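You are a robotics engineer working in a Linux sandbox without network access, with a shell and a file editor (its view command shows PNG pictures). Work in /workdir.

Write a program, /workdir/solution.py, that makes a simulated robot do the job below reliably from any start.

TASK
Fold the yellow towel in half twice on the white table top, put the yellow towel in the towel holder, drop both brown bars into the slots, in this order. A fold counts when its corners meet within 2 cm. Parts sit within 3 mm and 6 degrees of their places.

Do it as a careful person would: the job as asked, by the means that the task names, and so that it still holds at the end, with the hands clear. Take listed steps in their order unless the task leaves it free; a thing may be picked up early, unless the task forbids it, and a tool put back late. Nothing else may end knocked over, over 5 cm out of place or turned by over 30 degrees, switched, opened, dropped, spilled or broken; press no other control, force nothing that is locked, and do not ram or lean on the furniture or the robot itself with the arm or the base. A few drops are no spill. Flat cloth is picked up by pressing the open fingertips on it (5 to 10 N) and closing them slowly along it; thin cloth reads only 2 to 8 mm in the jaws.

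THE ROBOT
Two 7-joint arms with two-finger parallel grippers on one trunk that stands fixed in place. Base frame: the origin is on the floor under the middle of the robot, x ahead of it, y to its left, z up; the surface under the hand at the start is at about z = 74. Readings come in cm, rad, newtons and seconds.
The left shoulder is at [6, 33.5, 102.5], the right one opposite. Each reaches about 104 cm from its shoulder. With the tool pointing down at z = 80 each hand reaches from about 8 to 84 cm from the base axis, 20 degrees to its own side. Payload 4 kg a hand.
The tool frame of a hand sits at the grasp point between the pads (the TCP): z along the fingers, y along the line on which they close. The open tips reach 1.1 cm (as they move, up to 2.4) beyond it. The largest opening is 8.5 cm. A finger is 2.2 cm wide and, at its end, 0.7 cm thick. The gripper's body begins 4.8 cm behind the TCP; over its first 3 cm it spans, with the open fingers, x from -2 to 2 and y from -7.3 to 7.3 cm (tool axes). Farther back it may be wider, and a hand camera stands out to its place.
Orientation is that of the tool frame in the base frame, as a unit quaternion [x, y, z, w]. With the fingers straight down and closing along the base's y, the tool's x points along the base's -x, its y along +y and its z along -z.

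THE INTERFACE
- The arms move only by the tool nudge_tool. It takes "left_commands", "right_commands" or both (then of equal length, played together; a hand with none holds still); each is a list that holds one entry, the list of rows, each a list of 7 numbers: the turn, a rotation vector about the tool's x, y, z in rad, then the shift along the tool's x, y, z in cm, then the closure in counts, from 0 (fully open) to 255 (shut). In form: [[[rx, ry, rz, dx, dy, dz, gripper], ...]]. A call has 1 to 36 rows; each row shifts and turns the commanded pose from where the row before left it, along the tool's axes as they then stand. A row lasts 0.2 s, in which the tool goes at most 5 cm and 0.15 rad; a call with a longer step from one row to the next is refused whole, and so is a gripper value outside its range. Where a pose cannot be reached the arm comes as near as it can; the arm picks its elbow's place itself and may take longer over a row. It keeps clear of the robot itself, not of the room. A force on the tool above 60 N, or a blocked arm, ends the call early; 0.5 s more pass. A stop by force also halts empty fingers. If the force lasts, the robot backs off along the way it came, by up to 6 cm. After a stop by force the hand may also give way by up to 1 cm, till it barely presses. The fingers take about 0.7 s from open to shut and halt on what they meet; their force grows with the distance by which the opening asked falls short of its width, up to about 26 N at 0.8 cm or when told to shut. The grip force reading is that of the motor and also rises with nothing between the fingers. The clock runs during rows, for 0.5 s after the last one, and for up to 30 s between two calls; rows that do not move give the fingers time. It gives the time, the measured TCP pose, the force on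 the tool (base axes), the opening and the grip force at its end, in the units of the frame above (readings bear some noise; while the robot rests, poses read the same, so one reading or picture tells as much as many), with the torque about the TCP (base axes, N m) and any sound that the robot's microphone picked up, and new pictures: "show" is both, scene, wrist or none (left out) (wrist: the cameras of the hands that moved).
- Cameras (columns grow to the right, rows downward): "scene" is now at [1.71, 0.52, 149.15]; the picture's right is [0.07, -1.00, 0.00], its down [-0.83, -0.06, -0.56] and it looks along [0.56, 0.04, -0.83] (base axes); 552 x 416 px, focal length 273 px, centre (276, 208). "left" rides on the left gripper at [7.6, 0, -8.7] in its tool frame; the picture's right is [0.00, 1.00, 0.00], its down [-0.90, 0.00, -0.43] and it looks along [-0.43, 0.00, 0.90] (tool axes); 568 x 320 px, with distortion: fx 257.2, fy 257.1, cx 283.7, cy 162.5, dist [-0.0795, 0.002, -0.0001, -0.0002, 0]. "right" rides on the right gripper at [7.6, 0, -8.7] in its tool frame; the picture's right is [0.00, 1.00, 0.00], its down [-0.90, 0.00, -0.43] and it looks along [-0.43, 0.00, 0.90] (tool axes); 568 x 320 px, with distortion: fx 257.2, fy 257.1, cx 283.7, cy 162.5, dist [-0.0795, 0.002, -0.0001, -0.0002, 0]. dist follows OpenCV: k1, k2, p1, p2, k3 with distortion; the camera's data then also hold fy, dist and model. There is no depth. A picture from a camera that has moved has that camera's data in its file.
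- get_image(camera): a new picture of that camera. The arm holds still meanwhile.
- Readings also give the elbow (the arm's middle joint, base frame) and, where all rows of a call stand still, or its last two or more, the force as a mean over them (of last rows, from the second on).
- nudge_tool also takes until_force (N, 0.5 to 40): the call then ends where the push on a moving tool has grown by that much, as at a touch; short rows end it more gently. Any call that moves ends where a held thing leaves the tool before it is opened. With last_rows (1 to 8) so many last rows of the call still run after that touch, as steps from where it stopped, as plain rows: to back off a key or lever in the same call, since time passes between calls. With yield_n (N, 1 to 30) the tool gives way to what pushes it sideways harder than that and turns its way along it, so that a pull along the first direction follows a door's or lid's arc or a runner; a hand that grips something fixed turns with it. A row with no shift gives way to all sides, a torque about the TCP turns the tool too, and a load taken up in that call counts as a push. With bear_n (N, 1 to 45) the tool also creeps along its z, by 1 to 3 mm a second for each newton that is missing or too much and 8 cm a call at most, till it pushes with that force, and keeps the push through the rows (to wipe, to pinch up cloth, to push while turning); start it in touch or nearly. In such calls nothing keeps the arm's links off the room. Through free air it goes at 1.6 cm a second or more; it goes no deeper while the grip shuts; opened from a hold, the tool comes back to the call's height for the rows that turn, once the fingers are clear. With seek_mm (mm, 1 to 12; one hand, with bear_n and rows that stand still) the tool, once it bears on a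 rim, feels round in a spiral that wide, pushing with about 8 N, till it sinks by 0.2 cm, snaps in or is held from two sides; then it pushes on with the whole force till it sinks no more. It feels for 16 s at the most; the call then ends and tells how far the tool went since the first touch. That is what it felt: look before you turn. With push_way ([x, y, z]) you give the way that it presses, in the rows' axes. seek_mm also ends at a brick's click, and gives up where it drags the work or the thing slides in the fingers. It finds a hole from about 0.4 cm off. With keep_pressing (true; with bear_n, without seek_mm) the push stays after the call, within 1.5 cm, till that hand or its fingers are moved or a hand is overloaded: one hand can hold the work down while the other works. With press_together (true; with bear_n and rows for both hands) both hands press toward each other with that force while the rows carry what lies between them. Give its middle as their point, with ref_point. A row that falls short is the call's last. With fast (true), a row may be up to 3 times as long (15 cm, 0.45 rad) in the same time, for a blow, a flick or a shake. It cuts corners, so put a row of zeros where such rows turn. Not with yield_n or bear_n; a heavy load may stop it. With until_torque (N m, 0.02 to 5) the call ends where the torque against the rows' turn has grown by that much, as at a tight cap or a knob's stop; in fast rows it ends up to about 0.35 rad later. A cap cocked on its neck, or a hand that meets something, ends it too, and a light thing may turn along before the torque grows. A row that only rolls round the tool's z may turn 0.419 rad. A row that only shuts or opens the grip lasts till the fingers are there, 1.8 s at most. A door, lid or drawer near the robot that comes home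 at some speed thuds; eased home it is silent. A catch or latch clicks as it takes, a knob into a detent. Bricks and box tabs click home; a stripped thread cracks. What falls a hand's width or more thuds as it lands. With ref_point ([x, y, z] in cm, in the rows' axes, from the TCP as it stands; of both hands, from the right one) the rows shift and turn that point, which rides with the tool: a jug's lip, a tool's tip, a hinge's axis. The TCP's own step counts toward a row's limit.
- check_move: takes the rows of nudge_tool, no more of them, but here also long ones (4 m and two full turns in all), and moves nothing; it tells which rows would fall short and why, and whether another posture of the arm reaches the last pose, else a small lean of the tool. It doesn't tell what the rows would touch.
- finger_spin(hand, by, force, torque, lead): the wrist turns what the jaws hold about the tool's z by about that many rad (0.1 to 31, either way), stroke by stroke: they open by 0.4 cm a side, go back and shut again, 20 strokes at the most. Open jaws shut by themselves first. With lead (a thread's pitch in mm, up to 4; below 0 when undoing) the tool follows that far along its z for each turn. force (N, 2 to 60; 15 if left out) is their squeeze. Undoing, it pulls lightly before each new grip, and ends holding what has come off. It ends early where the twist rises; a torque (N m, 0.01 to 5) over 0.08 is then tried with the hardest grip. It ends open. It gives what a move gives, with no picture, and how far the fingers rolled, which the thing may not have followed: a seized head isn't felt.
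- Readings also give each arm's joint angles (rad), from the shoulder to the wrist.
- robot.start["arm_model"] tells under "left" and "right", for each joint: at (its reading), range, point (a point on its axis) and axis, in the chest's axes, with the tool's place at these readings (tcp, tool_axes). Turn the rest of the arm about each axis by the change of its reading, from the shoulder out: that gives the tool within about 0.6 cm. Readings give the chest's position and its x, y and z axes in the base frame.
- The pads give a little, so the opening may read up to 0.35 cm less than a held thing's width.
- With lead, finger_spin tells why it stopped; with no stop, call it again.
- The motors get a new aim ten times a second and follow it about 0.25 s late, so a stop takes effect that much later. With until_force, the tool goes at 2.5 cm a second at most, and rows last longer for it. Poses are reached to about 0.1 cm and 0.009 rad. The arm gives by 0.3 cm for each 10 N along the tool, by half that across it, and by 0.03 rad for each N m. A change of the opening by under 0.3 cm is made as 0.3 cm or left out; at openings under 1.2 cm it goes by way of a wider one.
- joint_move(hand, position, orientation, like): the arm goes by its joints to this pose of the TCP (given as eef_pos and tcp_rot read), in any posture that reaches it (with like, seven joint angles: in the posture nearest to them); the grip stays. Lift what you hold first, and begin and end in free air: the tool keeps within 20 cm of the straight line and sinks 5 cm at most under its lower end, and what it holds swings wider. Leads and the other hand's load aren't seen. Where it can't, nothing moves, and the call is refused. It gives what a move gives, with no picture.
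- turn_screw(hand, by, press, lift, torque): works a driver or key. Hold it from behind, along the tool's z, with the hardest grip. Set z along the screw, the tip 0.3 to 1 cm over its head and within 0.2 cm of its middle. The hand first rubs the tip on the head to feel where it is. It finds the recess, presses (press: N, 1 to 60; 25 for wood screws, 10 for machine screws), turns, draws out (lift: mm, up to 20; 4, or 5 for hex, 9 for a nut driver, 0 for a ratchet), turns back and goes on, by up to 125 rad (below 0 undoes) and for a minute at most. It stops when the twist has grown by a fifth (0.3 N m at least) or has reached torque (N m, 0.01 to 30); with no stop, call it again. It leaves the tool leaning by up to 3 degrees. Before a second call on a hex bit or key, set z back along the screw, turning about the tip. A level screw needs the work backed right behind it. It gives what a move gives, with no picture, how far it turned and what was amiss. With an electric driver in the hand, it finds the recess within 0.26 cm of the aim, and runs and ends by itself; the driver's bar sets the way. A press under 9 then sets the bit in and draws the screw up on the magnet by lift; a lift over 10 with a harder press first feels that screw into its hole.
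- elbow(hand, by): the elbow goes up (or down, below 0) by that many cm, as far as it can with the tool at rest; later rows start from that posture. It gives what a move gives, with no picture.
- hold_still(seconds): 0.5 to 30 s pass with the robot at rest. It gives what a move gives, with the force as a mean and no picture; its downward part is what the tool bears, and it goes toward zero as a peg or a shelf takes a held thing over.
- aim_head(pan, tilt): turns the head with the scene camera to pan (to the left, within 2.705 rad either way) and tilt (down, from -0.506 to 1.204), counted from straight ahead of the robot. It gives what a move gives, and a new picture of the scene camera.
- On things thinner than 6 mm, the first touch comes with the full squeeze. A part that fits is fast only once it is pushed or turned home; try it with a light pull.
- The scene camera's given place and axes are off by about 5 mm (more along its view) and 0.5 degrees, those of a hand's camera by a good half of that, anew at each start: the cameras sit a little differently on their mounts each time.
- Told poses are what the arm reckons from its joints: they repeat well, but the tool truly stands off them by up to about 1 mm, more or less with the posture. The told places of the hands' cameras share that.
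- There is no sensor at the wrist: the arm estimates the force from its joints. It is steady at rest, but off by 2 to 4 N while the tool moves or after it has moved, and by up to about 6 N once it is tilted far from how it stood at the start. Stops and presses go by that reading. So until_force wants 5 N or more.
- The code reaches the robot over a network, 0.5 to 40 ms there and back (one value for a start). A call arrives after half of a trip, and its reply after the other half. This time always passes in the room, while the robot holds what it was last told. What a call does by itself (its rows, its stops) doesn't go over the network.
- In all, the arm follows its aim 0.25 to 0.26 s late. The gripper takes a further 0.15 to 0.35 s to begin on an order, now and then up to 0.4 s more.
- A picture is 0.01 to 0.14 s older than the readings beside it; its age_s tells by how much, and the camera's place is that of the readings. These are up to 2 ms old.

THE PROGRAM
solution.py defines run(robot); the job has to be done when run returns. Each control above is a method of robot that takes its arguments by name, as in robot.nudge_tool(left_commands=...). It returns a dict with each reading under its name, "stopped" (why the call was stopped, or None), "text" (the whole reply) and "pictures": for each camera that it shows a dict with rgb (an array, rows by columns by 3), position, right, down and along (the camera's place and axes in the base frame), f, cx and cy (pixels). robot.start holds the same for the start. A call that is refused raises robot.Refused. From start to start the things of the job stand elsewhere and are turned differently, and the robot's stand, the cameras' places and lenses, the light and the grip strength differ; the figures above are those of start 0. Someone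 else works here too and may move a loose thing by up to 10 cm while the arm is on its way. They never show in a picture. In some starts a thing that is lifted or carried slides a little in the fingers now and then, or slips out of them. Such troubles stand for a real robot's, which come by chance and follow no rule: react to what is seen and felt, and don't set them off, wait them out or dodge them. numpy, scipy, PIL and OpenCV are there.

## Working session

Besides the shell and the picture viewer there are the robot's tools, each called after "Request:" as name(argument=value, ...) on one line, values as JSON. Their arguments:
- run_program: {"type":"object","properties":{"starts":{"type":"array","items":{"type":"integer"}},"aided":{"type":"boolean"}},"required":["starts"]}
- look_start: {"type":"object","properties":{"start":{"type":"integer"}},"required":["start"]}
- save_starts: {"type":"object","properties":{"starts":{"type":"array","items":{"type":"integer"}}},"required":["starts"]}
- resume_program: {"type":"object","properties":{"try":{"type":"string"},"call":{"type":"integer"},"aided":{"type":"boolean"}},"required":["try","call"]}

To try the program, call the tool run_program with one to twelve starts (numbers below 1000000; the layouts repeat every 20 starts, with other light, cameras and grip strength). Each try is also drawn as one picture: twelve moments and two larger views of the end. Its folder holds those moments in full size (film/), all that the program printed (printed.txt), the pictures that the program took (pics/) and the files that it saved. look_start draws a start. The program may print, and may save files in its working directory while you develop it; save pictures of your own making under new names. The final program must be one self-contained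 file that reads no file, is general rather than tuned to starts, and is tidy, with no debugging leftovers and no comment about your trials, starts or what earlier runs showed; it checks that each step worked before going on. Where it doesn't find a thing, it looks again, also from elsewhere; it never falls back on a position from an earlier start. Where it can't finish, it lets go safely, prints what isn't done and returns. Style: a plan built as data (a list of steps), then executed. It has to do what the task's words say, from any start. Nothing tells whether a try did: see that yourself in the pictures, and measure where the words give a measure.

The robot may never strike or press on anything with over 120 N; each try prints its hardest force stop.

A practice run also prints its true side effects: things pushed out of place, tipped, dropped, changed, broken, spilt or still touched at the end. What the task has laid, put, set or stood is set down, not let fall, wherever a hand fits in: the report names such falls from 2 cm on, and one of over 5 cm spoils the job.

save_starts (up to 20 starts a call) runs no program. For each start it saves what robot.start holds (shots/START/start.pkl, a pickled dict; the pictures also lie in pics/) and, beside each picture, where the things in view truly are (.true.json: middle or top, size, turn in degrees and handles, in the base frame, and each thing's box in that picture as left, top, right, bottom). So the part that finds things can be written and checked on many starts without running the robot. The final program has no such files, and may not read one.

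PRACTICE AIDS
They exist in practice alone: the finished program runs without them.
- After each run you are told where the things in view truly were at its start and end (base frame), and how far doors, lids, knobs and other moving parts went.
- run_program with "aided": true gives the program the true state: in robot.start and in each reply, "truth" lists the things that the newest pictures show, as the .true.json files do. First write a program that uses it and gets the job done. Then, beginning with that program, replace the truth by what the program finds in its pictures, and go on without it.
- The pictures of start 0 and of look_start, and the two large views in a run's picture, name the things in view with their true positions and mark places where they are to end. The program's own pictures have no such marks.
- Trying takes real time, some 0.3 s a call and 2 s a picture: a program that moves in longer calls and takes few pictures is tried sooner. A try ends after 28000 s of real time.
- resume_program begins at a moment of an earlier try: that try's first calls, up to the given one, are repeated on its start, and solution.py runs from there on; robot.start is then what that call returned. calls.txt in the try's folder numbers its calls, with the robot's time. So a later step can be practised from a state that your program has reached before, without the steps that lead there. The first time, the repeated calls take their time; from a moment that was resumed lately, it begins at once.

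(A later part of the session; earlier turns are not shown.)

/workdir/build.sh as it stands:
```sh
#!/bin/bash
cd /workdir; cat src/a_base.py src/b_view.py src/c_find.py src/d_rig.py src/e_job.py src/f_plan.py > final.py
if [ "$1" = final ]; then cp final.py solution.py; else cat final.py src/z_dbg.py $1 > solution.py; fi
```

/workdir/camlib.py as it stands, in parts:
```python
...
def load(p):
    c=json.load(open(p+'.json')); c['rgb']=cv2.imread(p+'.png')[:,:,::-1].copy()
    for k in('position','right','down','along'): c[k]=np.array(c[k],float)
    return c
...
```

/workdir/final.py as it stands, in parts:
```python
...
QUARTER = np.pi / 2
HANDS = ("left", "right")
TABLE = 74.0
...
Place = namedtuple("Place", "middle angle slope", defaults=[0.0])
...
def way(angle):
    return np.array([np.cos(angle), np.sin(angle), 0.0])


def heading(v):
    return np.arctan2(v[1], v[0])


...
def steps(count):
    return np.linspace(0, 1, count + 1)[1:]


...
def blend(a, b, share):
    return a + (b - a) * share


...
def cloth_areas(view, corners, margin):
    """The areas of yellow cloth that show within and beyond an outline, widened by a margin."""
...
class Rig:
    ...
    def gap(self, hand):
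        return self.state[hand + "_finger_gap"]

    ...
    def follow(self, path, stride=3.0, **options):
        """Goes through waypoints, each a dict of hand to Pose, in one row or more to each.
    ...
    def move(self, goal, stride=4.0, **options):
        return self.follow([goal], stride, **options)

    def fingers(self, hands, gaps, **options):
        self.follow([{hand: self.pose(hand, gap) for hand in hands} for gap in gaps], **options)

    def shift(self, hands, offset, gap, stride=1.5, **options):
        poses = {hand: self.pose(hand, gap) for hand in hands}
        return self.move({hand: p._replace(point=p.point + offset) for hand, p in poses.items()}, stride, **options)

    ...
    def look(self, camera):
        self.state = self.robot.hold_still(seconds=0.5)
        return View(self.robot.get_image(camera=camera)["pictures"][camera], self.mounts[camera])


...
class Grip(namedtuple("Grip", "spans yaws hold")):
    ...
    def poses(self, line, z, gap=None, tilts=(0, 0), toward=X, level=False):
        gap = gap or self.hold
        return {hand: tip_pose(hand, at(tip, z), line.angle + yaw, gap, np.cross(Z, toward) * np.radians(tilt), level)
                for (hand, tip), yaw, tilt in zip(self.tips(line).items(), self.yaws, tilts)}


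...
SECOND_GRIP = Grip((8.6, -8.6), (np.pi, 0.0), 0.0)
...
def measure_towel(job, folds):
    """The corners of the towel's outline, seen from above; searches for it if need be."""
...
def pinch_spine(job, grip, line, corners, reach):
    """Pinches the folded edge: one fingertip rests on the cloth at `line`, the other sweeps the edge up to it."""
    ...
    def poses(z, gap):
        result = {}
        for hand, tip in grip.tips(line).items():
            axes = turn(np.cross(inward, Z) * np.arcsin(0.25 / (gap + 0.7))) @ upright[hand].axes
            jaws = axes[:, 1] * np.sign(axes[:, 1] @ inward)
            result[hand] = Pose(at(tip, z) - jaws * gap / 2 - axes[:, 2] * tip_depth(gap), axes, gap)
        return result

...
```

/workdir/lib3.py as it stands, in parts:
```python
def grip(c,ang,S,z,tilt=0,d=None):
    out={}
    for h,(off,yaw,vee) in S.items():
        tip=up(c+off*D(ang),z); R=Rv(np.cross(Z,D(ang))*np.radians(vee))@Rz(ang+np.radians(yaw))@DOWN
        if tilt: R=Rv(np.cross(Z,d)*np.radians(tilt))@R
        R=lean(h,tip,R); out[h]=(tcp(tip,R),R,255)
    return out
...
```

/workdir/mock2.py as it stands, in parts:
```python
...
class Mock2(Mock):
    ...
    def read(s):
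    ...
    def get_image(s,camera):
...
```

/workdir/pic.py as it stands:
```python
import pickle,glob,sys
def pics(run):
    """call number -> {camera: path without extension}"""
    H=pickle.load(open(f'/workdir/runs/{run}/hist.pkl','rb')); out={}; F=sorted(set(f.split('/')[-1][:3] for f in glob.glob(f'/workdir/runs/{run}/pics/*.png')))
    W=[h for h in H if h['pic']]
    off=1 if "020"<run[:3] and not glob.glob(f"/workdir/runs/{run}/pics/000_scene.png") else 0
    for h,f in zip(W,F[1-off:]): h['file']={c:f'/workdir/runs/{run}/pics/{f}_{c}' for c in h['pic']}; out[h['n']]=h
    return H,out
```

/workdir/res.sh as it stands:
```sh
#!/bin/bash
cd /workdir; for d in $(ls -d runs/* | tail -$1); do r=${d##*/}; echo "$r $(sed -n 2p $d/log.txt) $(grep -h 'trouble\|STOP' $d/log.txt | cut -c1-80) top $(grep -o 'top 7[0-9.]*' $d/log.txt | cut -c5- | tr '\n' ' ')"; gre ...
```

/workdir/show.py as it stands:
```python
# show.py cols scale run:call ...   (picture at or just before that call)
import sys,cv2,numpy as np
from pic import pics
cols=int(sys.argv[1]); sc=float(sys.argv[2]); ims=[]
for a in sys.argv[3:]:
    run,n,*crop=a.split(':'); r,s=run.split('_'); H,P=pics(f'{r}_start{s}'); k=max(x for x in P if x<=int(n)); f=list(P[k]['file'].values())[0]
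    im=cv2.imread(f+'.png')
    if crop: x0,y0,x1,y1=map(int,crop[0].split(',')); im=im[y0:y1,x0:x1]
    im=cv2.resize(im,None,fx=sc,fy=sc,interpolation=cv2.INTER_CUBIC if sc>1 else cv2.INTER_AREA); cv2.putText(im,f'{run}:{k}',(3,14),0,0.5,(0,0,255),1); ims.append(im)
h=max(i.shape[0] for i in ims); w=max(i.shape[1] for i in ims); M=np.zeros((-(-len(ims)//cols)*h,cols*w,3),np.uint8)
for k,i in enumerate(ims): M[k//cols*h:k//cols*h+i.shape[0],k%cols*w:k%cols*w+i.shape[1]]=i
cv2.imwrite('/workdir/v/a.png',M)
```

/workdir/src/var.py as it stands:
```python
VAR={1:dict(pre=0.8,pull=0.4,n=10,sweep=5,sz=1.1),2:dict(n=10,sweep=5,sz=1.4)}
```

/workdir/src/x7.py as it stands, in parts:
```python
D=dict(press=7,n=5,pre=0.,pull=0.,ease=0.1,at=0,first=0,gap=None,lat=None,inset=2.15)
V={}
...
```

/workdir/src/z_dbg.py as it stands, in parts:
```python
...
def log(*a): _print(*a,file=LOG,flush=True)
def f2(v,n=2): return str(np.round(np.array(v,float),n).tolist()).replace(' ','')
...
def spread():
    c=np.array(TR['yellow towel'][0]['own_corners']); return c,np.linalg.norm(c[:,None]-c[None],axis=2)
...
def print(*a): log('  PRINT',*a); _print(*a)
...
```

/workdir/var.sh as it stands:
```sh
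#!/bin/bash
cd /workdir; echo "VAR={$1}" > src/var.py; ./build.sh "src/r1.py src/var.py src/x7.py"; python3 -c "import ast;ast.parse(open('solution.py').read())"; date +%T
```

Request:
resume_program(try="029_start24", call=23, aided=true)

```text
start 24: the program ran to its end; ended at 155 s after 57 calls; force stops 0; side effects: none; picture: runs/033_start24/film.png
truly, at the start (base frame, cm): yellow towel middle [45.0, -6.5, 74.1], its own corners [[59.6, 14.3, 74.1], [30.4, 14.3, 74.1], [30.4, -27.1, 74.1], [59.7, -27.4, 74.1]], 99% lying open; white table top top [58.5, -26.5, 74.0], turned 90.0 degrees; towel holder top [44.0, 30.5, 74.8], turned 90.0 degrees; holder bar middle [41.3, -28.9, 75.0], turned 180.0 degrees; holder bar middle [40.6, -39.2, 75.0], turned 151.0 degrees; towel holder middle [44.0, 30.5, 77.0], turned -90.0 degrees; teal mailer left inner wall middle [38.5, -48.8, 74.1], turned to 0.0 degrees (shut 90.0, open 0.0); teal mailer left wall top middle [38.5, -51.7, 74.1], turned to 0.0 degrees (shut 90.0, open 0.0); teal mailer left back ear middle [46.4, -55.4, 74.1], turned to 0.0 degrees (shut 90.0, open 0.0); teal mailer left outer wall middle [38.5, -54.7, 74.1], turned to -0.0 degrees (shut 90.0, open 0.0)
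truly, at the end (base frame, cm): yellow towel middle [52.0, 4.3, 74.8], its own corners [[40.0, 10.2, 74.2], [40.1, 9.8, 74.1], [51.3, 10.6, 74.1], [51.9, 15.8, 74.2]], 32% lying open; white table top top [58.5, -26.5, 74.0], turned 90.0 degrees; towel holder top [44.0, 30.5, 74.8], turned 90.0 degrees; holder bar middle [41.3, -28.9, 75.0], turned 180.0 degrees; holder bar middle [40.6, -39.2, 75.0], turned 151.0 degrees; teal mailer right front ear middle [30.6, -76.6, 74.1], turned to -0.0 degrees (shut 90.0, open 0.0); towel holder middle [44.0, 30.5, 77.0], turned -90.0 degrees; teal mailer front wall middle [30.5, -66.0, 74.1], turned to 0.0 degrees (shut 90.0, open 0.0); teal mailer right outer wall middle [38.5, -77.2, 74.1], turned to -0.0 degrees (shut 90.0, open 0.0); teal mailer right wall top middle [38.5, -80.2, 74.1], turned to 0.0 degrees (shut 90.0, open 0.0); teal mailer right inner wall middle [38.5, -83.2, 74.1], turned to 0.0 degrees (shut 90.0, open 0.0); teal mailer middle [38.5, -66.0, 74.1], turned -90.0 degrees
truly, parts that move: teal mailer left inner wall turns from 90 (shut) to 0 (open) degrees: 0 at the start, 0 to 0 on the way, 0 at the end; teal mailer left wall top turns from 90 (shut) to 0 (open) degrees: 0 at the start, 0 to 0 on the way, 0 at the end; teal mailer left back ear turns from 90 (shut) to 0 (open) degrees: 0 at the start, 0 to 0 on the way, 0 at the end; teal mailer left outer wall turns from 90 (shut) to 0 (open) degrees: -0 at the start, -0 to -0 on the way, -0 at the end; teal mailer left front ear turns from 90 (shut) to 0 (open) degrees: -0 at the start, -0 to -0 on the way, -0 at the end; teal mailer left lid wing turns from 90 (shut) to 0 (open) degrees: 0 at the start, 0 to 0 on the way, 0 at the end; teal mailer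 front wall turns from 90 (shut) to 0 (open) degrees: 0 at the start, 0 to 0 on the way, 0 at the end; teal mailer back wall turns from 90 (shut) to 0 (open) degrees: -0 at the start, -0 to -0 on the way, -0 at the end
```

```bash
cd /workdir && ./res.sh 1
```

```text
033_start24 VAR {1: {'pre': 0.8, 'pull': 0.4, 'n': 10, 'sweep': 5, 'sz': 1.1}, 2: {'n': 10, 'sweep': 5, 'sz': 1.4}}  top 75.0 76.3 75.4 75.3 75.3 77.7 77.9 77.8 77.8 
   #17 end [[0.2,-0.5,-0.2],[0.9,-30.1,-0.2],[-0.2,-30.0,-0.2]] top 76.3
   #19 open [[0.2,-0.5,-0.2],[0.9,-30.1,-0.2],[-0.2,-30.0,-0.2]] top 75.4
   #21 swept [[0.2,-0.5,-0.2],[0.9,-30.1,-0.2],[-0.2,-30.0,-0.2]] top 75.3
   #41 end [[12.2,5.9,0.2],[11.5,0.6,-0.1],[0.3,-0.2,-0.1]] top 77.7
   #43 open [[12.0,5.6,0.0],[11.3,0.4,-0.1],[0.1,-0.4,-0.1]] top 77.9
   #45 swept [[11.9,5.6,0.0],[11.3,0.4,-0.1],[0.1,-0.4,-0.1]] top 77.8
    F1 lat R -0.05 L -0.16 in 1.5 1.4 g0.27/0.27 take [1.8 1.6 1.9 1.6] far [0.2 -0.5] near [1.1 -0.1] skew -0.2
    F2 lat R -0.16/ 0.13 L -0.16 in 2.3/1.6 g0.43/0.27 take [1.6 2.0 1.9 1.2] y [5.9 0.6 -0.2] x [12.2 11.5 0.3] M 13.6
20:44:59
```

```bash
cd /workdir && cat > t22.py <<'EOF'
import sys,pickle,glob,re,numpy as np
from t14 import tw,tip
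from scipy.spatial.transform import Rotation as R
for run in sys.argv[1:]:
  for d in sorted(glob.glob(f'runs/{run}_start*'),key=lambda d:int(d.split('start')[1])):
    H=pickle.load(open(d+'/hist.pkl','rb')); I=[k for k,h in enumerate(H) if h['kw'].get('bear_n') and not H[k-1]['kw'].get('bear_n')][:2]; s=d[5:]
    for i in I:
        s+=' |'
        for h in ('left','right'):
            r0,r1,r2,r3=[H[k]['r'] for k in (i-1,i,i+1,i+2)]
            A=[R.from_quat(r[h+'_tcp_rot']).as_matrix() for r in (r0,r1,r2)]
            dt=(np.array(r1[h+'_torque'])-r0[h+'_torque'])@A[1][:,0]; df=(np.array(r1[h+'_force'])-r0[h+'_force'])@A[1]
            mv=(np.array(r3[h+'_eef_pos'])-r0[h+'_eef_pos'])@A[0][:,1]
            if h=='right' or i==I[0]: s+=' %s roll %3.0f %3.0f tq %5.2f fy %4.1f dy %5.2f'%(h[0],1000*A[0][2,1],1000*A[1][2,1],dt,df[1],mv)
    print(s)
EOF
python3 t22.py 029 031 032 033
```

```text
029_start20 | l roll  -2   6 tq -0.20 fy -1.3 dy  0.08 r roll  -0  -2 tq  0.00 fy  0.1 dy -0.08 | r roll  -2   4 tq  0.02 fy  0.6 dy  0.11
029_start21 | l roll  -0  -0 tq  0.11 fy -0.8 dy  0.05 r roll  -2  -2 tq -0.11 fy -0.0 dy -0.08 | r roll  -2   0 tq  0.01 fy -1.2 dy  0.13
029_start22 | l roll  -0   2 tq -0.08 fy -1.1 dy  0.08 r roll  -2   0 tq  0.14 fy  1.9 dy -0.01 | r roll   2   2 tq -0.16 fy -2.7 dy  0.07
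029_start23 | l roll  -1   3 tq  0.08 fy  0.0 dy  0.19 r roll  -2   1 tq -0.01 fy  1.1 dy -0.00 | r roll  -0  -0 tq  0.12 fy  0.5 dy  0.09
029_start24 | l roll   0   2 tq  0.04 fy -0.4 dy  0.05 r roll   2  -0 tq -0.33 fy -0.5 dy -0.15 | r roll   4   2 tq  0.15 fy -1.2 dy  0.10
029_start25 | l roll  -4  -0 tq -0.02 fy -0.4 dy -0.03 r roll   4   2 tq  0.08 fy  3.0 dy -0.02 | r roll  -4  -0 tq  0.03 fy -0.5 dy  0.19
029_start26 | l roll   2   2 tq  0.01 fy -1.3 dy  0.11 r roll   4   2 tq  0.03 fy  0.7 dy -0.04 | r roll  -0   0 tq -0.00 fy -1.7 dy  0.04
029_start27 | l roll   2   8 tq -0.04 fy  0.0 dy  0.17 r roll  -0  -2 tq  0.01 fy -0.7 dy -0.11 | r roll   2   0 tq  0.08 fy -1.7 dy  0.04
029_start28 | l roll  -2   0 tq -0.25 fy -1.9 dy -0.01 r roll   2   0 tq -0.15 fy -0.3 dy -0.08 | r roll   2   2 tq -0.09 fy -1.7 dy  0.15
029_start29 | l roll  -2   2 tq  0.24 fy  0.7 dy  0.01 r roll  -0  -0 tq -0.20 fy  0.4 dy -0.11 | r roll   4   2 tq  0.10 fy -0.4 dy  0.12
029_start30 | l roll  -2   0 tq  0.04 fy  0.6 dy  0.08 r roll  -4  -2 tq -0.02 fy  1.0 dy -0.02 | r roll  -6  -4 tq -0.02 fy -0.8 dy  0.13
029_start31 | l roll   0   2 tq -0.15 fy -1.7 dy  0.05 r roll   2   2 tq -0.04 fy  1.2 dy -0.04 | r roll   2   2 tq  0.32 fy -0.4 dy  0.07
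031_start24 | l roll  -4  -2 tq -0.01 fy -0.7 dy  0.18 r roll  -0  -0 tq -0.18 fy -1.3 dy -0.07 | r roll   2  -6 tq -0.12 fy -1.7 dy  0.14
032_start29 | l roll   4   4 tq -0.01 fy  0.0 dy  0.08 r roll   2   2 tq  0.08 fy  1.8 dy -0.10 | r roll  -4  -2 tq  0.00 fy -1.4 dy  0.11
033_start24 | l roll   2   2 tq  0.05 fy -0.5 dy  0.11 r roll  -2  -2 tq -0.28 fy -1.4 dy -0.09 | r roll  -2  -2 tq  0.06 fy -1.2 dy  0.11
```

```bash
cd /workdir && ./var.sh "1:dict(pre=0.6,pull=0.3,n=10,press=14,ease=0.3),2:dict(n=10,press=14,ease=0.3)"
```

```text
20:46:15
```

Request:
resume_program(try="029_start24", call=23, aided=true)

```text
start 24: the program ran to its end; ended at 146 s after 53 calls; force stops 0; side effects: none; picture: runs/034_start24/film.png
truly, at the start (base frame, cm): yellow towel middle [45.0, -6.5, 74.1], its own corners [[59.6, 14.3, 74.1], [30.4, 14.3, 74.1], [30.4, -27.1, 74.1], [59.7, -27.4, 74.1]], 99% lying open; white table top top [58.5, -26.5, 74.0], turned 90.0 degrees; towel holder top [44.0, 30.5, 74.8], turned 90.0 degrees; holder bar middle [41.3, -28.9, 75.0], turned 180.0 degrees; holder bar middle [40.6, -39.2, 75.0], turned 151.0 degrees; towel holder middle [44.0, 30.5, 77.0], turned -90.0 degrees; teal mailer left inner wall middle [38.5, -48.8, 74.1], turned to 0.0 degrees (shut 90.0, open 0.0); teal mailer left wall top middle [38.5, -51.7, 74.1], turned to 0.0 degrees (shut 90.0, open 0.0); teal mailer left back ear middle [46.4, -55.4, 74.1], turned to 0.0 degrees (shut 90.0, open 0.0); teal mailer left outer wall middle [38.5, -54.7, 74.1], turned to -0.0 degrees (shut 90.0, open 0.0)
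truly, at the end (base frame, cm): yellow towel middle [49.3, 2.2, 74.6], its own corners [[39.2, 9.8, 74.4], [39.0, 7.4, 74.1], [40.1, 9.6, 74.1], [39.5, 9.9, 74.2]], 26% lying open; white table top top [58.5, -26.5, 74.0], turned 90.0 degrees; towel holder top [44.0, 30.5, 74.8], turned 90.0 degrees; holder bar middle [41.3, -28.9, 75.0], turned 180.0 degrees; holder bar middle [40.6, -39.2, 75.0], turned 151.0 degrees; teal mailer right front ear middle [30.6, -76.6, 74.1], turned to -0.0 degrees (shut 90.0, open 0.0); towel holder middle [44.0, 30.5, 77.0], turned -90.0 degrees; teal mailer front wall middle [30.5, -66.0, 74.1], turned to 0.0 degrees (shut 90.0, open 0.0); teal mailer right outer wall middle [38.5, -77.2, 74.1], turned to -0.0 degrees (shut 90.0, open 0.0); teal mailer right wall top middle [38.5, -80.2, 74.1], turned to 0.0 degrees (shut 90.0, open 0.0); teal mailer right inner wall middle [38.5, -83.2, 74.1], turned to 0.0 degrees (shut 90.0, open 0.0); teal mailer middle [38.5, -66.0, 74.1], turned -90.0 degrees
truly, parts that move: teal mailer left inner wall turns from 90 (shut) to 0 (open) degrees: 0 at the start, 0 to 0 on the way, 0 at the end; teal mailer left wall top turns from 90 (shut) to 0 (open) degrees: 0 at the start, 0 to 0 on the way, 0 at the end; teal mailer left back ear turns from 90 (shut) to 0 (open) degrees: 0 at the start, 0 to 0 on the way, 0 at the end; teal mailer left outer wall turns from 90 (shut) to 0 (open) degrees: -0 at the start, -0 to -0 on the way, -0 at the end; teal mailer left front ear turns from 90 (shut) to 0 (open) degrees: -0 at the start, -0 to -0 on the way, -0 at the end; teal mailer left lid wing turns from 90 (shut) to 0 (open) degrees: 0 at the start, 0 to 0 on the way, 0 at the end; teal mailer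 front wall turns from 90 (shut) to 0 (open) degrees: 0 at the start, 0 to 0 on the way, 0 at the end; teal mailer back wall turns from 90 (shut) to 0 (open) degrees: -0 at the start, -0 to -0 on the way, -0 at the end
```

```bash
cd /workdir && ./res.sh 1; grep -h "hang\|gaps" runs/034*/log.txt | cut -c1-120
```

```text
034_start24 VAR {1: {'pre': 0.6, 'pull': 0.3, 'n': 10, 'press': 14, 'ease': 0.3}, 2: {'n': 10, 'press': 14, 'ease': 0.3}}  top 75.0 76.3 75.4 75.4 76.8 77.0 76.9 
   #17 end [[0.4,-0.3,-0.2],[1.6,-29.8,-0.2],[0.4,-30.0,-0.2]] top 76.3
   #19 open [[0.4,-0.2,-0.2],[1.7,-29.8,-0.2],[0.4,-30.0,-0.2]] top 75.4
   #39 end [[0.2,0.1,-0.2],[0.7,-1.7,-2.1],[-0.4,-2.2,-2.1]] top 76.8
   #41 open [[0.3,0.1,-0.2],[0.9,-0.2,-0.3],[-0.2,-2.4,-0.3]] top 77.0
    F1 lat R -0.10 L -0.23 in 1.5 1.4 g0.27/0.24 take [1.9 1.5 2.0 1.6] far [0.4 -0.3] near [1.2 0.2] skew 0.4
    F2 lat R -0.05/-0.05 L -0.05 in 2.3/1.5 g0.32/0.35 take [1.6 2.1 2.0 1.4] y [0.1 -1.7 -2.2] x [0.2 0.7 -0.4] M 3.1
20:49:59
   #12 gaps 0.27 0.24 5.5 39.1
   #14 hang [[-0.4,-0.5,0.0],[-29.7,-0.3,0.8],[-29.8,-0.1,0.3]] gaps 0.27 0.24 5.3 38.6
   #34 gaps 0.32 0.35 4.1 6.2
   #36 hang [[0.1,-0.6,-0.6],[0.6,-1.2,-0.6],[-0.1,-2.5,0.2]] gaps 0.24 0.35 38.4 6.0
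```

```bash
cd /workdir && python3 show.py 2 1.35 034_24:34 034_24:36 034_24:39 034_24:41
```

```text
(no output)
```

View /workdir/v/a.png

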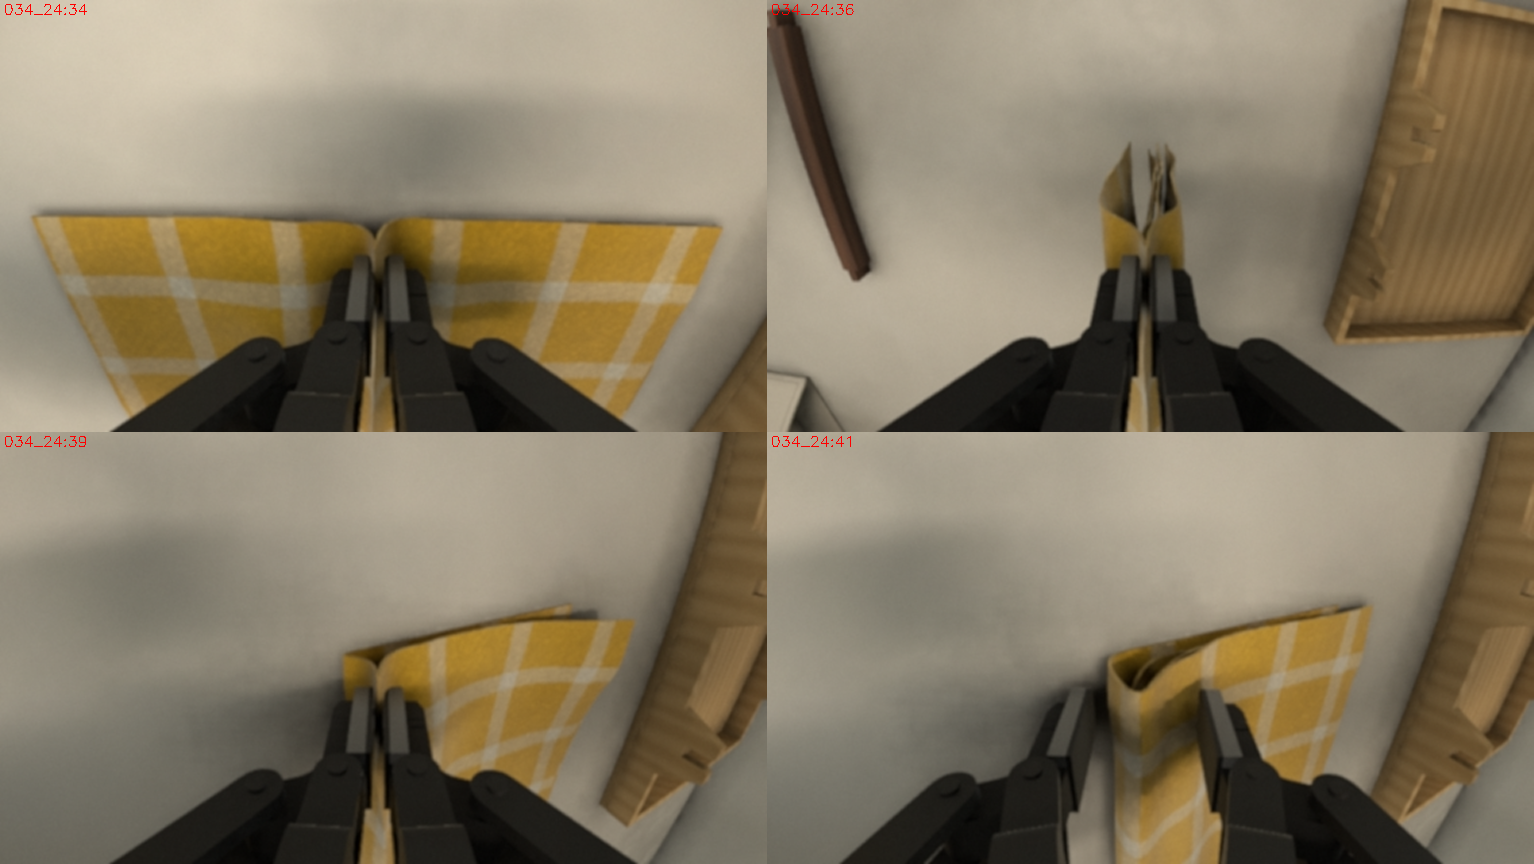

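```bash
cd /workdir && cat > src/x8.py <<'EOF'
D.update(ein=3.95,out=1.1,b=9.0,tilt=20,endz=1.0,over=0.,erel=5.0,hin=2.15,rows=26)
def peek(rig,w):
    rig.robot.get_image(camera='right'); c,d=spread(); log('   #%d'%SPY.n,w,f2(c[[3,2,1]]-c[0],1),'c0',f2(c[0],1),'top',TR['yellow towel'][0]['top_z'],'g',rig.gap('left'),rig.gap('right'))
def fold_twice(job):
    rig=job.rig; W=dict(D,**V.get(2,{})); grip=SECOND_GRIP
    far_left, near_left, near_right, far_right = corners = measure_towel(job, 1)
    angle = heading(far_right - near_right); u,n=way(angle),way(angle+QUARTER)
    start=near_right+u*(W['hin']-grip.spans[1])+n*W['ein']
    pinch_spine(job,grip,Place(start,angle),corners,W['ein']+W['out']); peek(rig,'shut')
    angle2=heading(far_left-near_left)
    end=near_left+way(angle2)*(W['hin']-grip.spans[1])-way(angle2+QUARTER)*(3.75-W['over'])
    start=start-n*0.3
    def pose(s):
        k=(1-np.cos(np.pi*s))/2; t=W['tilt']*np.interp(s,[0,0.2,0.8,1],[0,-1,1,1])
        return grip.poses(Place(blend(start,end,k),blend(angle,angle2,k)),TABLE+blend(0.3,W['endz'],s)+W['b']*np.sin(np.pi*s),tilts=(t,t),toward=n)
    S=steps(W['rows']); 
    rig.follow([pose(s) for s in S[:5]]); peek(rig,'low')
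    rig.follow([pose(s) for s in S[5:]]); peek(rig,'end')
    rig.fingers(HANDS,[1.9,W['erel']]); peek(rig,'open')
    rig.shift(HANDS,Z*10,W['erel']); job.towel=job.towel+n*7.5
EOF
sed -i 's#src/x7.py"#src/x7.py src/x8.py"#' var.sh; sed -i 's/" end \\| open \\| swept "/" end \\| open \\| swept \\| shut \\| low \\| towel "/; s/; python3 t17.py ${r%%_\*} | tail -n +2//' res.sh; sed -i 's#log.txt; done#log.txt | cut -c1-150; done#' res.sh; cat res.sh; ./var.sh "2:dict()"
```

```text
#!/bin/bash
cd /workdir; for d in $(ls -d runs/* | tail -$1); do r=${d##*/}; echo "$r $(sed -n 2p $d/log.txt) $(grep -h 'trouble\|STOP' $d/log.txt | cut -c1-80) top $(grep -o 'top 7[0-9.]*' $d/log.txt | cut -c5- | tr '\n' ' ')"; grep -h " end \| open \| swept \| shut \| low \| towel " $d/log.txt | cut -c1-150; done; date +%T
20:52:20
```

Request:
resume_program(try="029_start24", call=47, aided=true)

```text
start 24: the program crashed; ended at 100 s after 9 calls; force stops 0; side effects: none; picture: runs/035_start24/film.png
truly, at the start (base frame, cm): yellow towel middle [45.0, -6.5, 74.1], its own corners [[59.6, 14.3, 74.1], [30.4, 14.3, 74.1], [30.4, -27.1, 74.1], [59.7, -27.4, 74.1]], 99% lying open; white table top top [58.5, -26.5, 74.0], turned 90.0 degrees; towel holder top [44.0, 30.5, 74.8], turned 90.0 degrees; holder bar middle [41.3, -28.9, 75.0], turned 180.0 degrees; holder bar middle [40.6, -39.2, 75.0], turned 151.0 degrees; towel holder middle [44.0, 30.5, 77.0], turned -90.0 degrees; teal mailer left inner wall middle [38.5, -48.8, 74.1], turned to 0.0 degrees (shut 90.0, open 0.0); teal mailer left wall top middle [38.5, -51.7, 74.1], turned to 0.0 degrees (shut 90.0, open 0.0); teal mailer left back ear middle [46.4, -55.4, 74.1], turned to 0.0 degrees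 (shut 90.0, open 0.0); teal mailer left outer wall middle [38.5, -54.7, 74.1], turned to -0.0 degrees (shut 90.0, open 0.0)
truly, at the end (base frame, cm): yellow towel middle [49.5, 0.1, 74.2], its own corners [[39.3, 15.3, 74.3], [39.3, -14.7, 74.1], [40.4, -14.9, 74.1], [39.7, 14.7, 74.1]], 51% lying open; white table top top [58.5, -26.5, 74.0], turned 90.0 degrees; holder bar middle [41.3, -28.9, 75.0], turned 180.0 degrees; holder bar middle [40.6, -39.2, 75.0], turned 151.0 degrees; teal mailer left inner wall middle [38.5, -48.8, 74.1], turned to 0.0 degrees (shut 90.0, open 0.0); teal mailer left wall top middle [38.5, -51.7, 74.1], turned to 0.0 degrees (shut 90.0, open 0.0); teal mailer left outer wall middle [38.5, -54.7, 74.1], turned to -0.0 degrees (shut 90.0, open 0.0); teal mailer left back ear middle [46.4, -55.4, 74.1], turned to 0.0 degrees (shut 90.0, open 0.0); teal mailer left front ear middle [30.6, -55.4, 74.1], turned to -0.0 degrees (shut 90.0, open 0.0)
truly, parts that move: teal mailer left inner wall turns from 90 (shut) to 0 (open) degrees: 0 at the start, 0 to 0 on the way, 0 at the end; teal mailer left wall top turns from 90 (shut) to 0 (open) degrees: 0 at the start, 0 to 0 on the way, 0 at the end; teal mailer left back ear turns from 90 (shut) to 0 (open) degrees: 0 at the start, 0 to 0 on the way, 0 at the end; teal mailer left outer wall turns from 90 (shut) to 0 (open) degrees: -0 at the start, -0 to -0 on the way, -0 at the end; teal mailer left front ear turns from 90 (shut) to 0 (open) degrees: -0 at the start, -0 to -0 on the way, -0 at the end; teal mailer left lid wing turns from 90 (shut) to 0 (open) degrees: 0 at the start, 0 to 0 on the way, 0 at the end; teal mailer back wall turns from 90 (shut) to 0 (open) degrees: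 -0 at the start, -0 to -0 on the way, -0 at the end
Traceback (most recent call last):
  File "solution.py", line 1185, in run
    if 2 in V: TAG[0]='fold again'; fold_twice(job)
                                    ~~~~~~~~~~^^^^^
  File "solution.py", line 1223, in fold_twice
    pinch_spine(job,grip,Place(start,angle),corners,W['ein']+W['out']); peek(rig,'shut')
    ~~~~~~~~~~~^^^^^^^^^^^^^^^^^^^^^^^^^^^^^^^^^^^^^^^^^^^^^^^^^^^^^^^
  File "solution.py", line 715, in pinch_spine
    hover(job, poses(TABLE + 10, reach), corners)
    ~~~~~^^^^^^^^^^^^^^^^^^^^^^^^^^^^^^^^^^^^^^^^
  File "solution.py", line 677, in hover
    require(cloth_areas(job.rig.look("left"), corners, 2.0)[1] < 12, "the towel has been moved")
    ~~~~~~~^^^^^^^^^^^^^^^^^^^^^^^^^^^^^^^^^^^^^^^^^^^^^^^^^^^^^^^^^^^^^^^^^^^^^^^^^^^^^^^^^^^^^
  File "solution.py", line 36, in require
    raise Trouble(complaint)
<run_path>.Trouble: the towel has been moved

During handling of the above exception, another exception occurred:

Traceback (most recent call last):
  File "solution.py", line 1188, in run
    except (Trouble,robot.Refused) as e: log('trouble',e); job.let_go()
                                                           ~~~~~~~~~~^^
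  File "solution.py", line 571, in let_go
    rig.shift([hand], Z * (TABLE + 18 - rig.tip(hand)[2]), 4.0)
    ~~~~~~~~~^^^^^^^^^^^^^^^^^^^^^^^^^^^^^^^^^^^^^^^^^^^^^^^^^^
  File "solution.py", line 502, in shift
    return self.move({hand: p._replace(point=p.point + offset) for hand, p in poses.items()}, stride, **options)
           ~~~~~~~~~^^^^^^^^^^^^^^^^^^^^^^^^^^^^^^^^^^^^^^^^^^^^^^^^^^^^^^^^^^^^^^^^^^^^^^^^^^^^^^^^^^^^^^^^^^^^
  File "solution.py", line 495, in move
    return self.follow([goal], stride, **options)
           ~~~~~~~~~~~^^^^^^^^^^^^^^^^^^^^^^^^^^^
  File "solution.py", line 481, in follow
    require(options or all(np.linalg.norm(self.pose(h, None).point - part[-1][h].point) < 1.5 for h in now),
    ~~~~~~~^^^^^^^^^^^^^^^^^^^^^^^^^^^^^^^^^^^^^^^^^^^^^^^^^^^^^^^^^^^^^^^^^^^^^^^^^^^^^^^^^^^^^^^^^^^^^^^^^
  File "solution.py", line 36, in require
    raise Trouble(complaint)
<run_path>.Trouble: a hand fell short of its pose
```

```bash
cd /workdir && ./res.sh 1
```

```text
035_start24 VAR {2: {}} trouble the towel has been moved top 75.5 
 #4 towel sides [20.4,29.7,20.7,29.4] mid-err [0.0,-0.2] own [[0.4,-0.6,-0.2],[1.1,-30.2,-0.2],[0.0,-30.0,-0.2]] F1 0.7 1.1 M 30.2 top 75.5
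trouble the towel has been moved
   #9 left hand out of reach, approached as far as the arm can: row 5 (row 5: joint 4 at its end (1 is at the shoulder); short by 0.8 cm and 0.0 rad)
20:52:44
```

```bash
cd /workdir && cat >> src/x8.py <<'EOF'
def hover(job, poses, corners):
    job.rig.move(poses); log('   hover',cloth_areas(job.rig.look("left"), corners, 2.0))
EOF
./var.sh "2:dict()"; python3 show.py 1 1.2 035_24:8
```

```text
20:52:55Traceback (most recent call last):
  File "/workdir/show.py", line 6, in <module>
    run,n,*crop=a.split(':'); r,s=run.split('_'); H,P=pics(f'{r}_start{s}'); k=max(x for x in P if x<=int(n)); f=list(P[k]['file'].values())[0]
                                                      ~~~~^^^^^^^^^^^^^^^^^
  File "/workdir/pic.py", line 4, in pics
    H=pickle.load(open(f'/workdir/runs/{run}/hist.pkl','rb')); out={}; F=sorted(set(f.split('/')[-1][:3] for f in glob.glob(f'/workdir/runs/{run}/pics/*.png')))
                  ~~~~^^^^^^^^^^^^^^^^^^^^^^^^^^^^^^^^^^^^^^
FileNotFoundError: [Errno 2] No such file or directory: '/workdir/runs/035_start24/hist.pkl'
```

View /workdir/v/a.png

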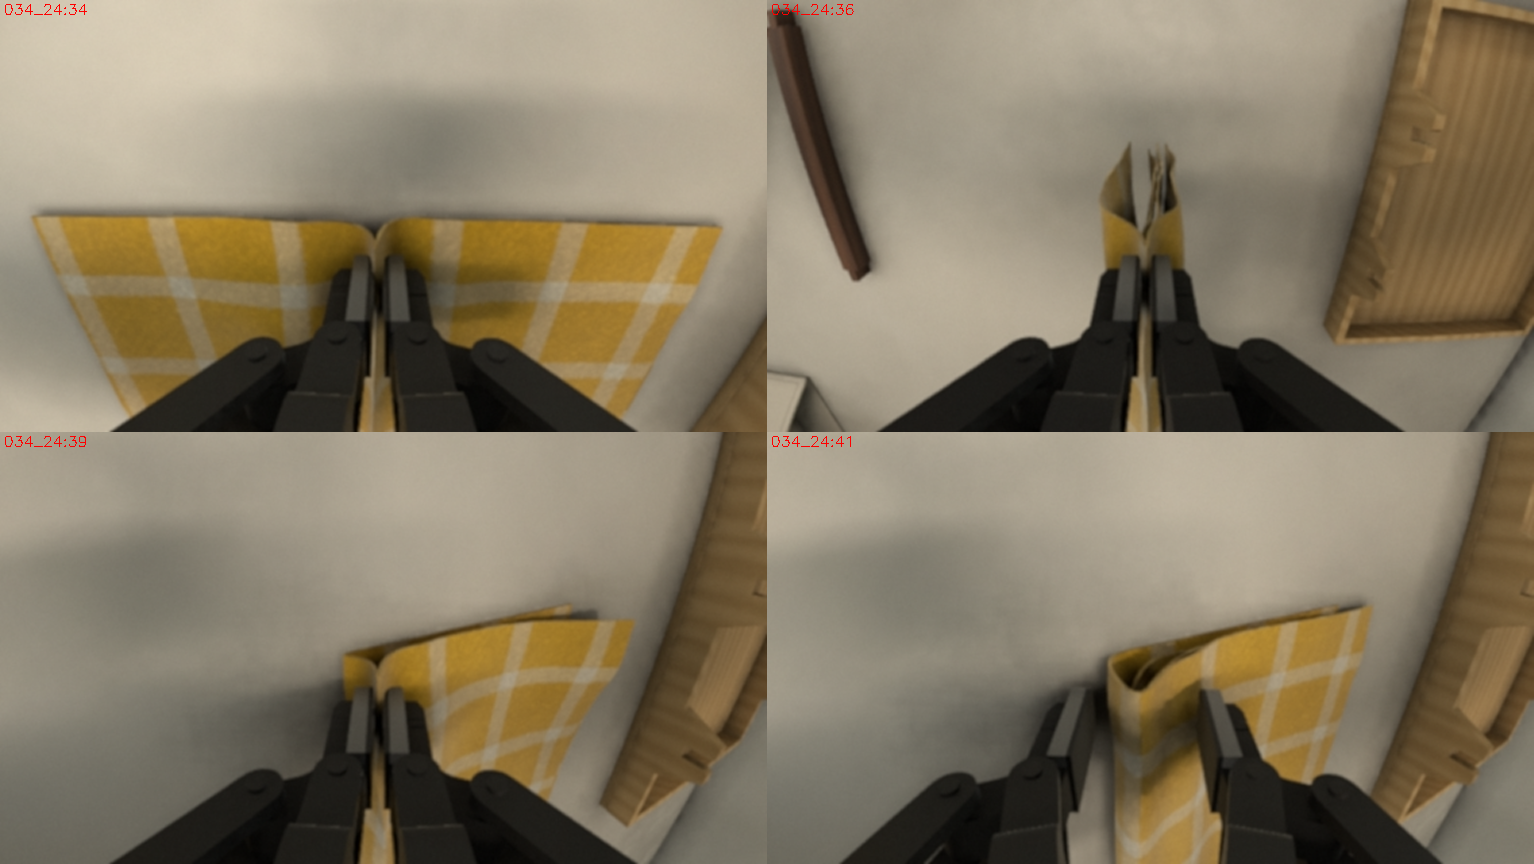

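Request:
resume_program(try="029_start24", call=47, aided=true)

```text
start 24: the program ran to its end; ended at 140 s after 31 calls; force stops 0; side effects: none; picture: runs/036_start24/film.png
truly, at the start (base frame, cm): yellow towel middle [45.0, -6.5, 74.1], its own corners [[59.6, 14.3, 74.1], [30.4, 14.3, 74.1], [30.4, -27.1, 74.1], [59.7, -27.4, 74.1]], 99% lying open; white table top top [58.5, -26.5, 74.0], turned 90.0 degrees; towel holder top [44.0, 30.5, 74.8], turned 90.0 degrees; holder bar middle [41.3, -28.9, 75.0], turned 180.0 degrees; holder bar middle [40.6, -39.2, 75.0], turned 151.0 degrees; towel holder middle [44.0, 30.5, 77.0], turned -90.0 degrees; teal mailer left inner wall middle [38.5, -48.8, 74.1], turned to 0.0 degrees (shut 90.0, open 0.0); teal mailer left wall top middle [38.5, -51.7, 74.1], turned to 0.0 degrees (shut 90.0, open 0.0); teal mailer left back ear middle [46.4, -55.4, 74.1], turned to 0.0 degrees (shut 90.0, open 0.0); teal mailer left outer wall middle [38.5, -54.7, 74.1], turned to -0.0 degrees (shut 90.0, open 0.0)
truly, at the end (base frame, cm): yellow towel middle [49.6, 7.5, 74.4], its own corners [[39.2, 14.7, 74.3], [39.7, 13.8, 76.0], [40.9, 13.1, 76.1], [39.5, 14.2, 74.1]], 26% lying open; white table top top [58.5, -26.5, 74.0], turned 90.0 degrees; towel holder top [44.0, 30.5, 74.8], turned 90.0 degrees; holder bar middle [41.3, -28.9, 75.0], turned 180.0 degrees; holder bar middle [40.6, -39.2, 75.0], turned 151.0 degrees; towel holder middle [44.0, 30.5, 77.0], turned -90.0 degrees; teal mailer right front ear middle [30.6, -76.6, 74.1], turned to -0.0 degrees (shut 90.0, open 0.0); teal mailer front wall middle [30.5, -66.0, 74.1], turned to 0.0 degrees (shut 90.0, open 0.0);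 teal mailer right outer wall middle [38.5, -77.2, 74.1], turned to -0.0 degrees (shut 90.0, open 0.0); teal mailer right wall top middle [38.5, -80.2, 74.1], turned to 0.0 degrees (shut 90.0, open 0.0); teal mailer right inner wall middle [38.5, -83.2, 74.1], turned to 0.0 degrees (shut 90.0, open 0.0); teal mailer middle [38.5, -66.0, 74.1], turned -90.0 degrees
truly, parts that move: teal mailer left inner wall turns from 90 (shut) to 0 (open) degrees: 0 at the start, 0 to 0 on the way, 0 at the end; teal mailer left wall top turns from 90 (shut) to 0 (open) degrees: 0 at the start, 0 to 0 on the way, 0 at the end; teal mailer left back ear turns from 90 (shut) to 0 (open) degrees: 0 at the start, 0 to 0 on the way, 0 at the end; teal mailer left outer wall turns from 90 (shut) to 0 (open) degrees: -0 at the start, -0 to -0 on the way, -0 at the end; teal mailer left front ear turns from 90 (shut) to 0 (open) degrees: -0 at the start, -0 to -0 on the way, -0 at the end; teal mailer left lid wing turns from 90 (shut) to 0 (open) degrees: 0 at the start, 0 to 0 on the way, 0 at the end; teal mailer back wall turns from 90 (shut) to 0 (open) degrees: -0 at the start, -0 to -0 on the way, -0 at the end; teal mailer front wall turns from 90 (shut) to 0 (open) degrees: 0 at the start, 0 to 0 on the way, 0 at the end
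```

```bash
cd /workdir && ./res.sh 1
```

```text
036_start24 VAR {2: {}}  top 75.5 75.9 76.6 76.4 76.1 
 #4 towel sides [20.4,29.7,20.7,29.4] mid-err [0.0,-0.2] own [[0.4,-0.6,-0.2],[1.1,-30.2,-0.2],[0.0,-30.0,-0.2]] F1 0.7 1.1 M 30.2 top 75.5
   #13 shut [[0.4,-0.6,-0.2],[1.3,-26.4,-0.1],[0.2,-26.4,0.2]] c0 [39.3,14.9,74.3] top 75.9 g 1.0 0.51
   #15 low [[0.4,-0.6,-0.2],[1.2,-24.3,5.0],[0.1,-24.4,5.3]] c0 [39.3,15.0,74.3] top 80.9 g 1.0 0.49
   #17 end [[0.4,-0.6,-0.2],[1.8,-3.3,0.8],[0.6,-3.1,1.1]] c0 [39.0,14.3,74.3] top 76.6 g 1.05 0.49
   #19 open [[0.4,-0.6,-0.2],[1.9,-2.1,1.9],[0.8,-1.6,2.1]] c0 [39.1,14.8,74.3] top 76.4 g 5.05 5.0
 #26 towel sides [20.0,14.8,21.2,13.9] mid-err [0.1,-0.0] own [[0.3,-0.5,-0.2],[1.7,-1.6,1.8],[0.5,-0.9,1.7]] F1 0.6 1.4 M 2.9 top 76.1
20:54:51
```

```bash
cd /workdir && python3 show.py 3 0.9 036_24:8 036_24:13 036_24:15 036_24:17 036_24:19 036_24:26; grep hover runs/036*/log.txt
```

```text
   hover (np.float64(452.15999999999997), np.float64(12.51))
```

View /workdir/v/a.png

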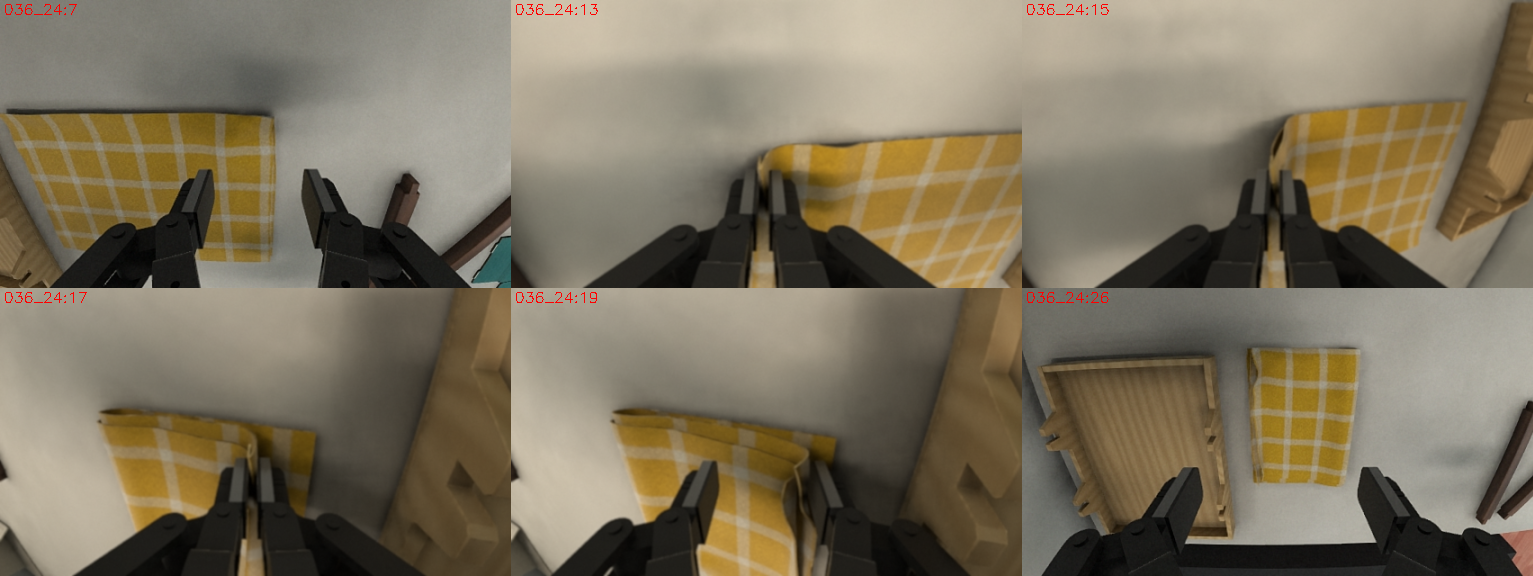

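```bash
cd /workdir && python3 - <<'EOF'
s=open('src/x8.py').read()
s=s.replace("""    rig.shift(HANDS,Z*10,W['erel']); job""","""    def at_(d,z,g,t=0): return grip.poses(Place(end+way(angle2+QUARTER)*d,angle2),TABLE+z,g,tilts=(t,t),toward=n)
    rig.follow([at_(0,4.5,W['erel']),at_(W['s0'],4.5,0.01),at_(W['s0'],4.5,0.01),at_(W['s0'],4.5,0.01),at_(W['s0'],4.5,0.01)],1.5); peek(rig,'open')
    rig.follow([at_(W['s0'],W['sz'],0.01),at_(W['s1'],W['sz'],0.01)],0.5); peek(rig,'swept')
    rig.shift(HANDS,Z*10,0); job""").replace("rows=26","rows=26,s0=-1.5,s1=3.5,sz=1.0,dx=0.")
s=s.replace("(W['hin']-grip.spans[1])-way","(W['hin']+W['dx']-grip.spans[1])-way")
open('src/x8.py','w').write(s)
EOF
./var.sh "2:dict(dx=-0.5)"
```

```text
20:55:59
```

Request:
resume_program(try="029_start24", call=47, aided=true)

```text
start 24: the program ran to its end; ended at 141 s after 35 calls; force stops 0; side effects: none; picture: runs/037_start24/film.png
truly, at the start (base frame, cm): yellow towel middle [45.0, -6.5, 74.1], its own corners [[59.6, 14.3, 74.1], [30.4, 14.3, 74.1], [30.4, -27.1, 74.1], [59.7, -27.4, 74.1]], 99% lying open; white table top top [58.5, -26.5, 74.0], turned 90.0 degrees; towel holder top [44.0, 30.5, 74.8], turned 90.0 degrees; holder bar middle [41.3, -28.9, 75.0], turned 180.0 degrees; holder bar middle [40.6, -39.2, 75.0], turned 151.0 degrees; towel holder middle [44.0, 30.5, 77.0], turned -90.0 degrees; teal mailer left inner wall middle [38.5, -48.8, 74.1], turned to 0.0 degrees (shut 90.0, open 0.0); teal mailer left wall top middle [38.5, -51.7, 74.1], turned to 0.0 degrees (shut 90.0, open 0.0); teal mailer left back ear middle [46.4, -55.4, 74.1], turned to 0.0 degrees (shut 90.0, open 0.0); teal mailer left outer wall middle [38.5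, -54.7, 74.1], turned to -0.0 degrees (shut 90.0, open 0.0)
truly, at the end (base frame, cm): yellow towel middle [49.2, 8.2, 74.4], its own corners [[39.7, 16.0, 74.3], [39.2, 15.2, 76.0], [40.1, 14.9, 75.7], [40.0, 15.5, 74.1]], 26% lying open; white table top top [58.5, -26.5, 74.0], turned 90.0 degrees; towel holder top [43.9, 30.7, 74.8], turned 90.0 degrees; holder bar middle [41.3, -28.9, 75.0], turned 180.0 degrees; holder bar middle [40.6, -39.2, 75.0], turned 151.0 degrees; towel holder middle [43.9, 30.7, 77.0], turned -90.0 degrees; teal mailer right front ear middle [30.6, -76.6, 74.1], turned to -0.0 degrees (shut 90.0, open 0.0); teal mailer front wall middle [30.5, -66.0, 74.1], turned to 0.0 degrees (shut 90.0, open 0.0); teal mailer right outer wall middle [38.5, -77.2, 74.1], turned to -0.0 degrees (shut 90.0, open 0.0); teal mailer right wall top middle [38.5, -80.2, 74.1], turned to 0.0 degrees (shut 90.0, open 0.0); teal mailer right inner wall middle [38.5, -83.2, 74.1], turned to 0.0 degrees (shut 90.0, open 0.0); teal mailer middle [38.5, -66.0, 74.1], turned -90.0 degrees
truly, parts that move: teal mailer left inner wall turns from 90 (shut) to 0 (open) degrees: 0 at the start, 0 to 0 on the way, 0 at the end; teal mailer left wall top turns from 90 (shut) to 0 (open) degrees: 0 at the start, 0 to 0 on the way, 0 at the end; teal mailer left back ear turns from 90 (shut) to 0 (open) degrees: 0 at the start, 0 to 0 on the way, 0 at the end; teal mailer left outer wall turns from 90 (shut) to 0 (open) degrees: -0 at the start, -0 to -0 on the way, -0 at the end; teal mailer left front ear turns from 90 (shut) to 0 (open) degrees: -0 at the start, -0 to -0 on the way, -0 at the end; teal mailer left lid wing turns from 90 (shut) to 0 (open) degrees: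 0 at the start, 0 to 0 on the way, 0 at the end; teal mailer back wall turns from 90 (shut) to 0 (open) degrees: -0 at the start, -0 to -0 on the way, -0 at the end; teal mailer front wall turns from 90 (shut) to 0 (open) degrees: 0 at the start, 0 to 0 on the way, 0 at the end
```

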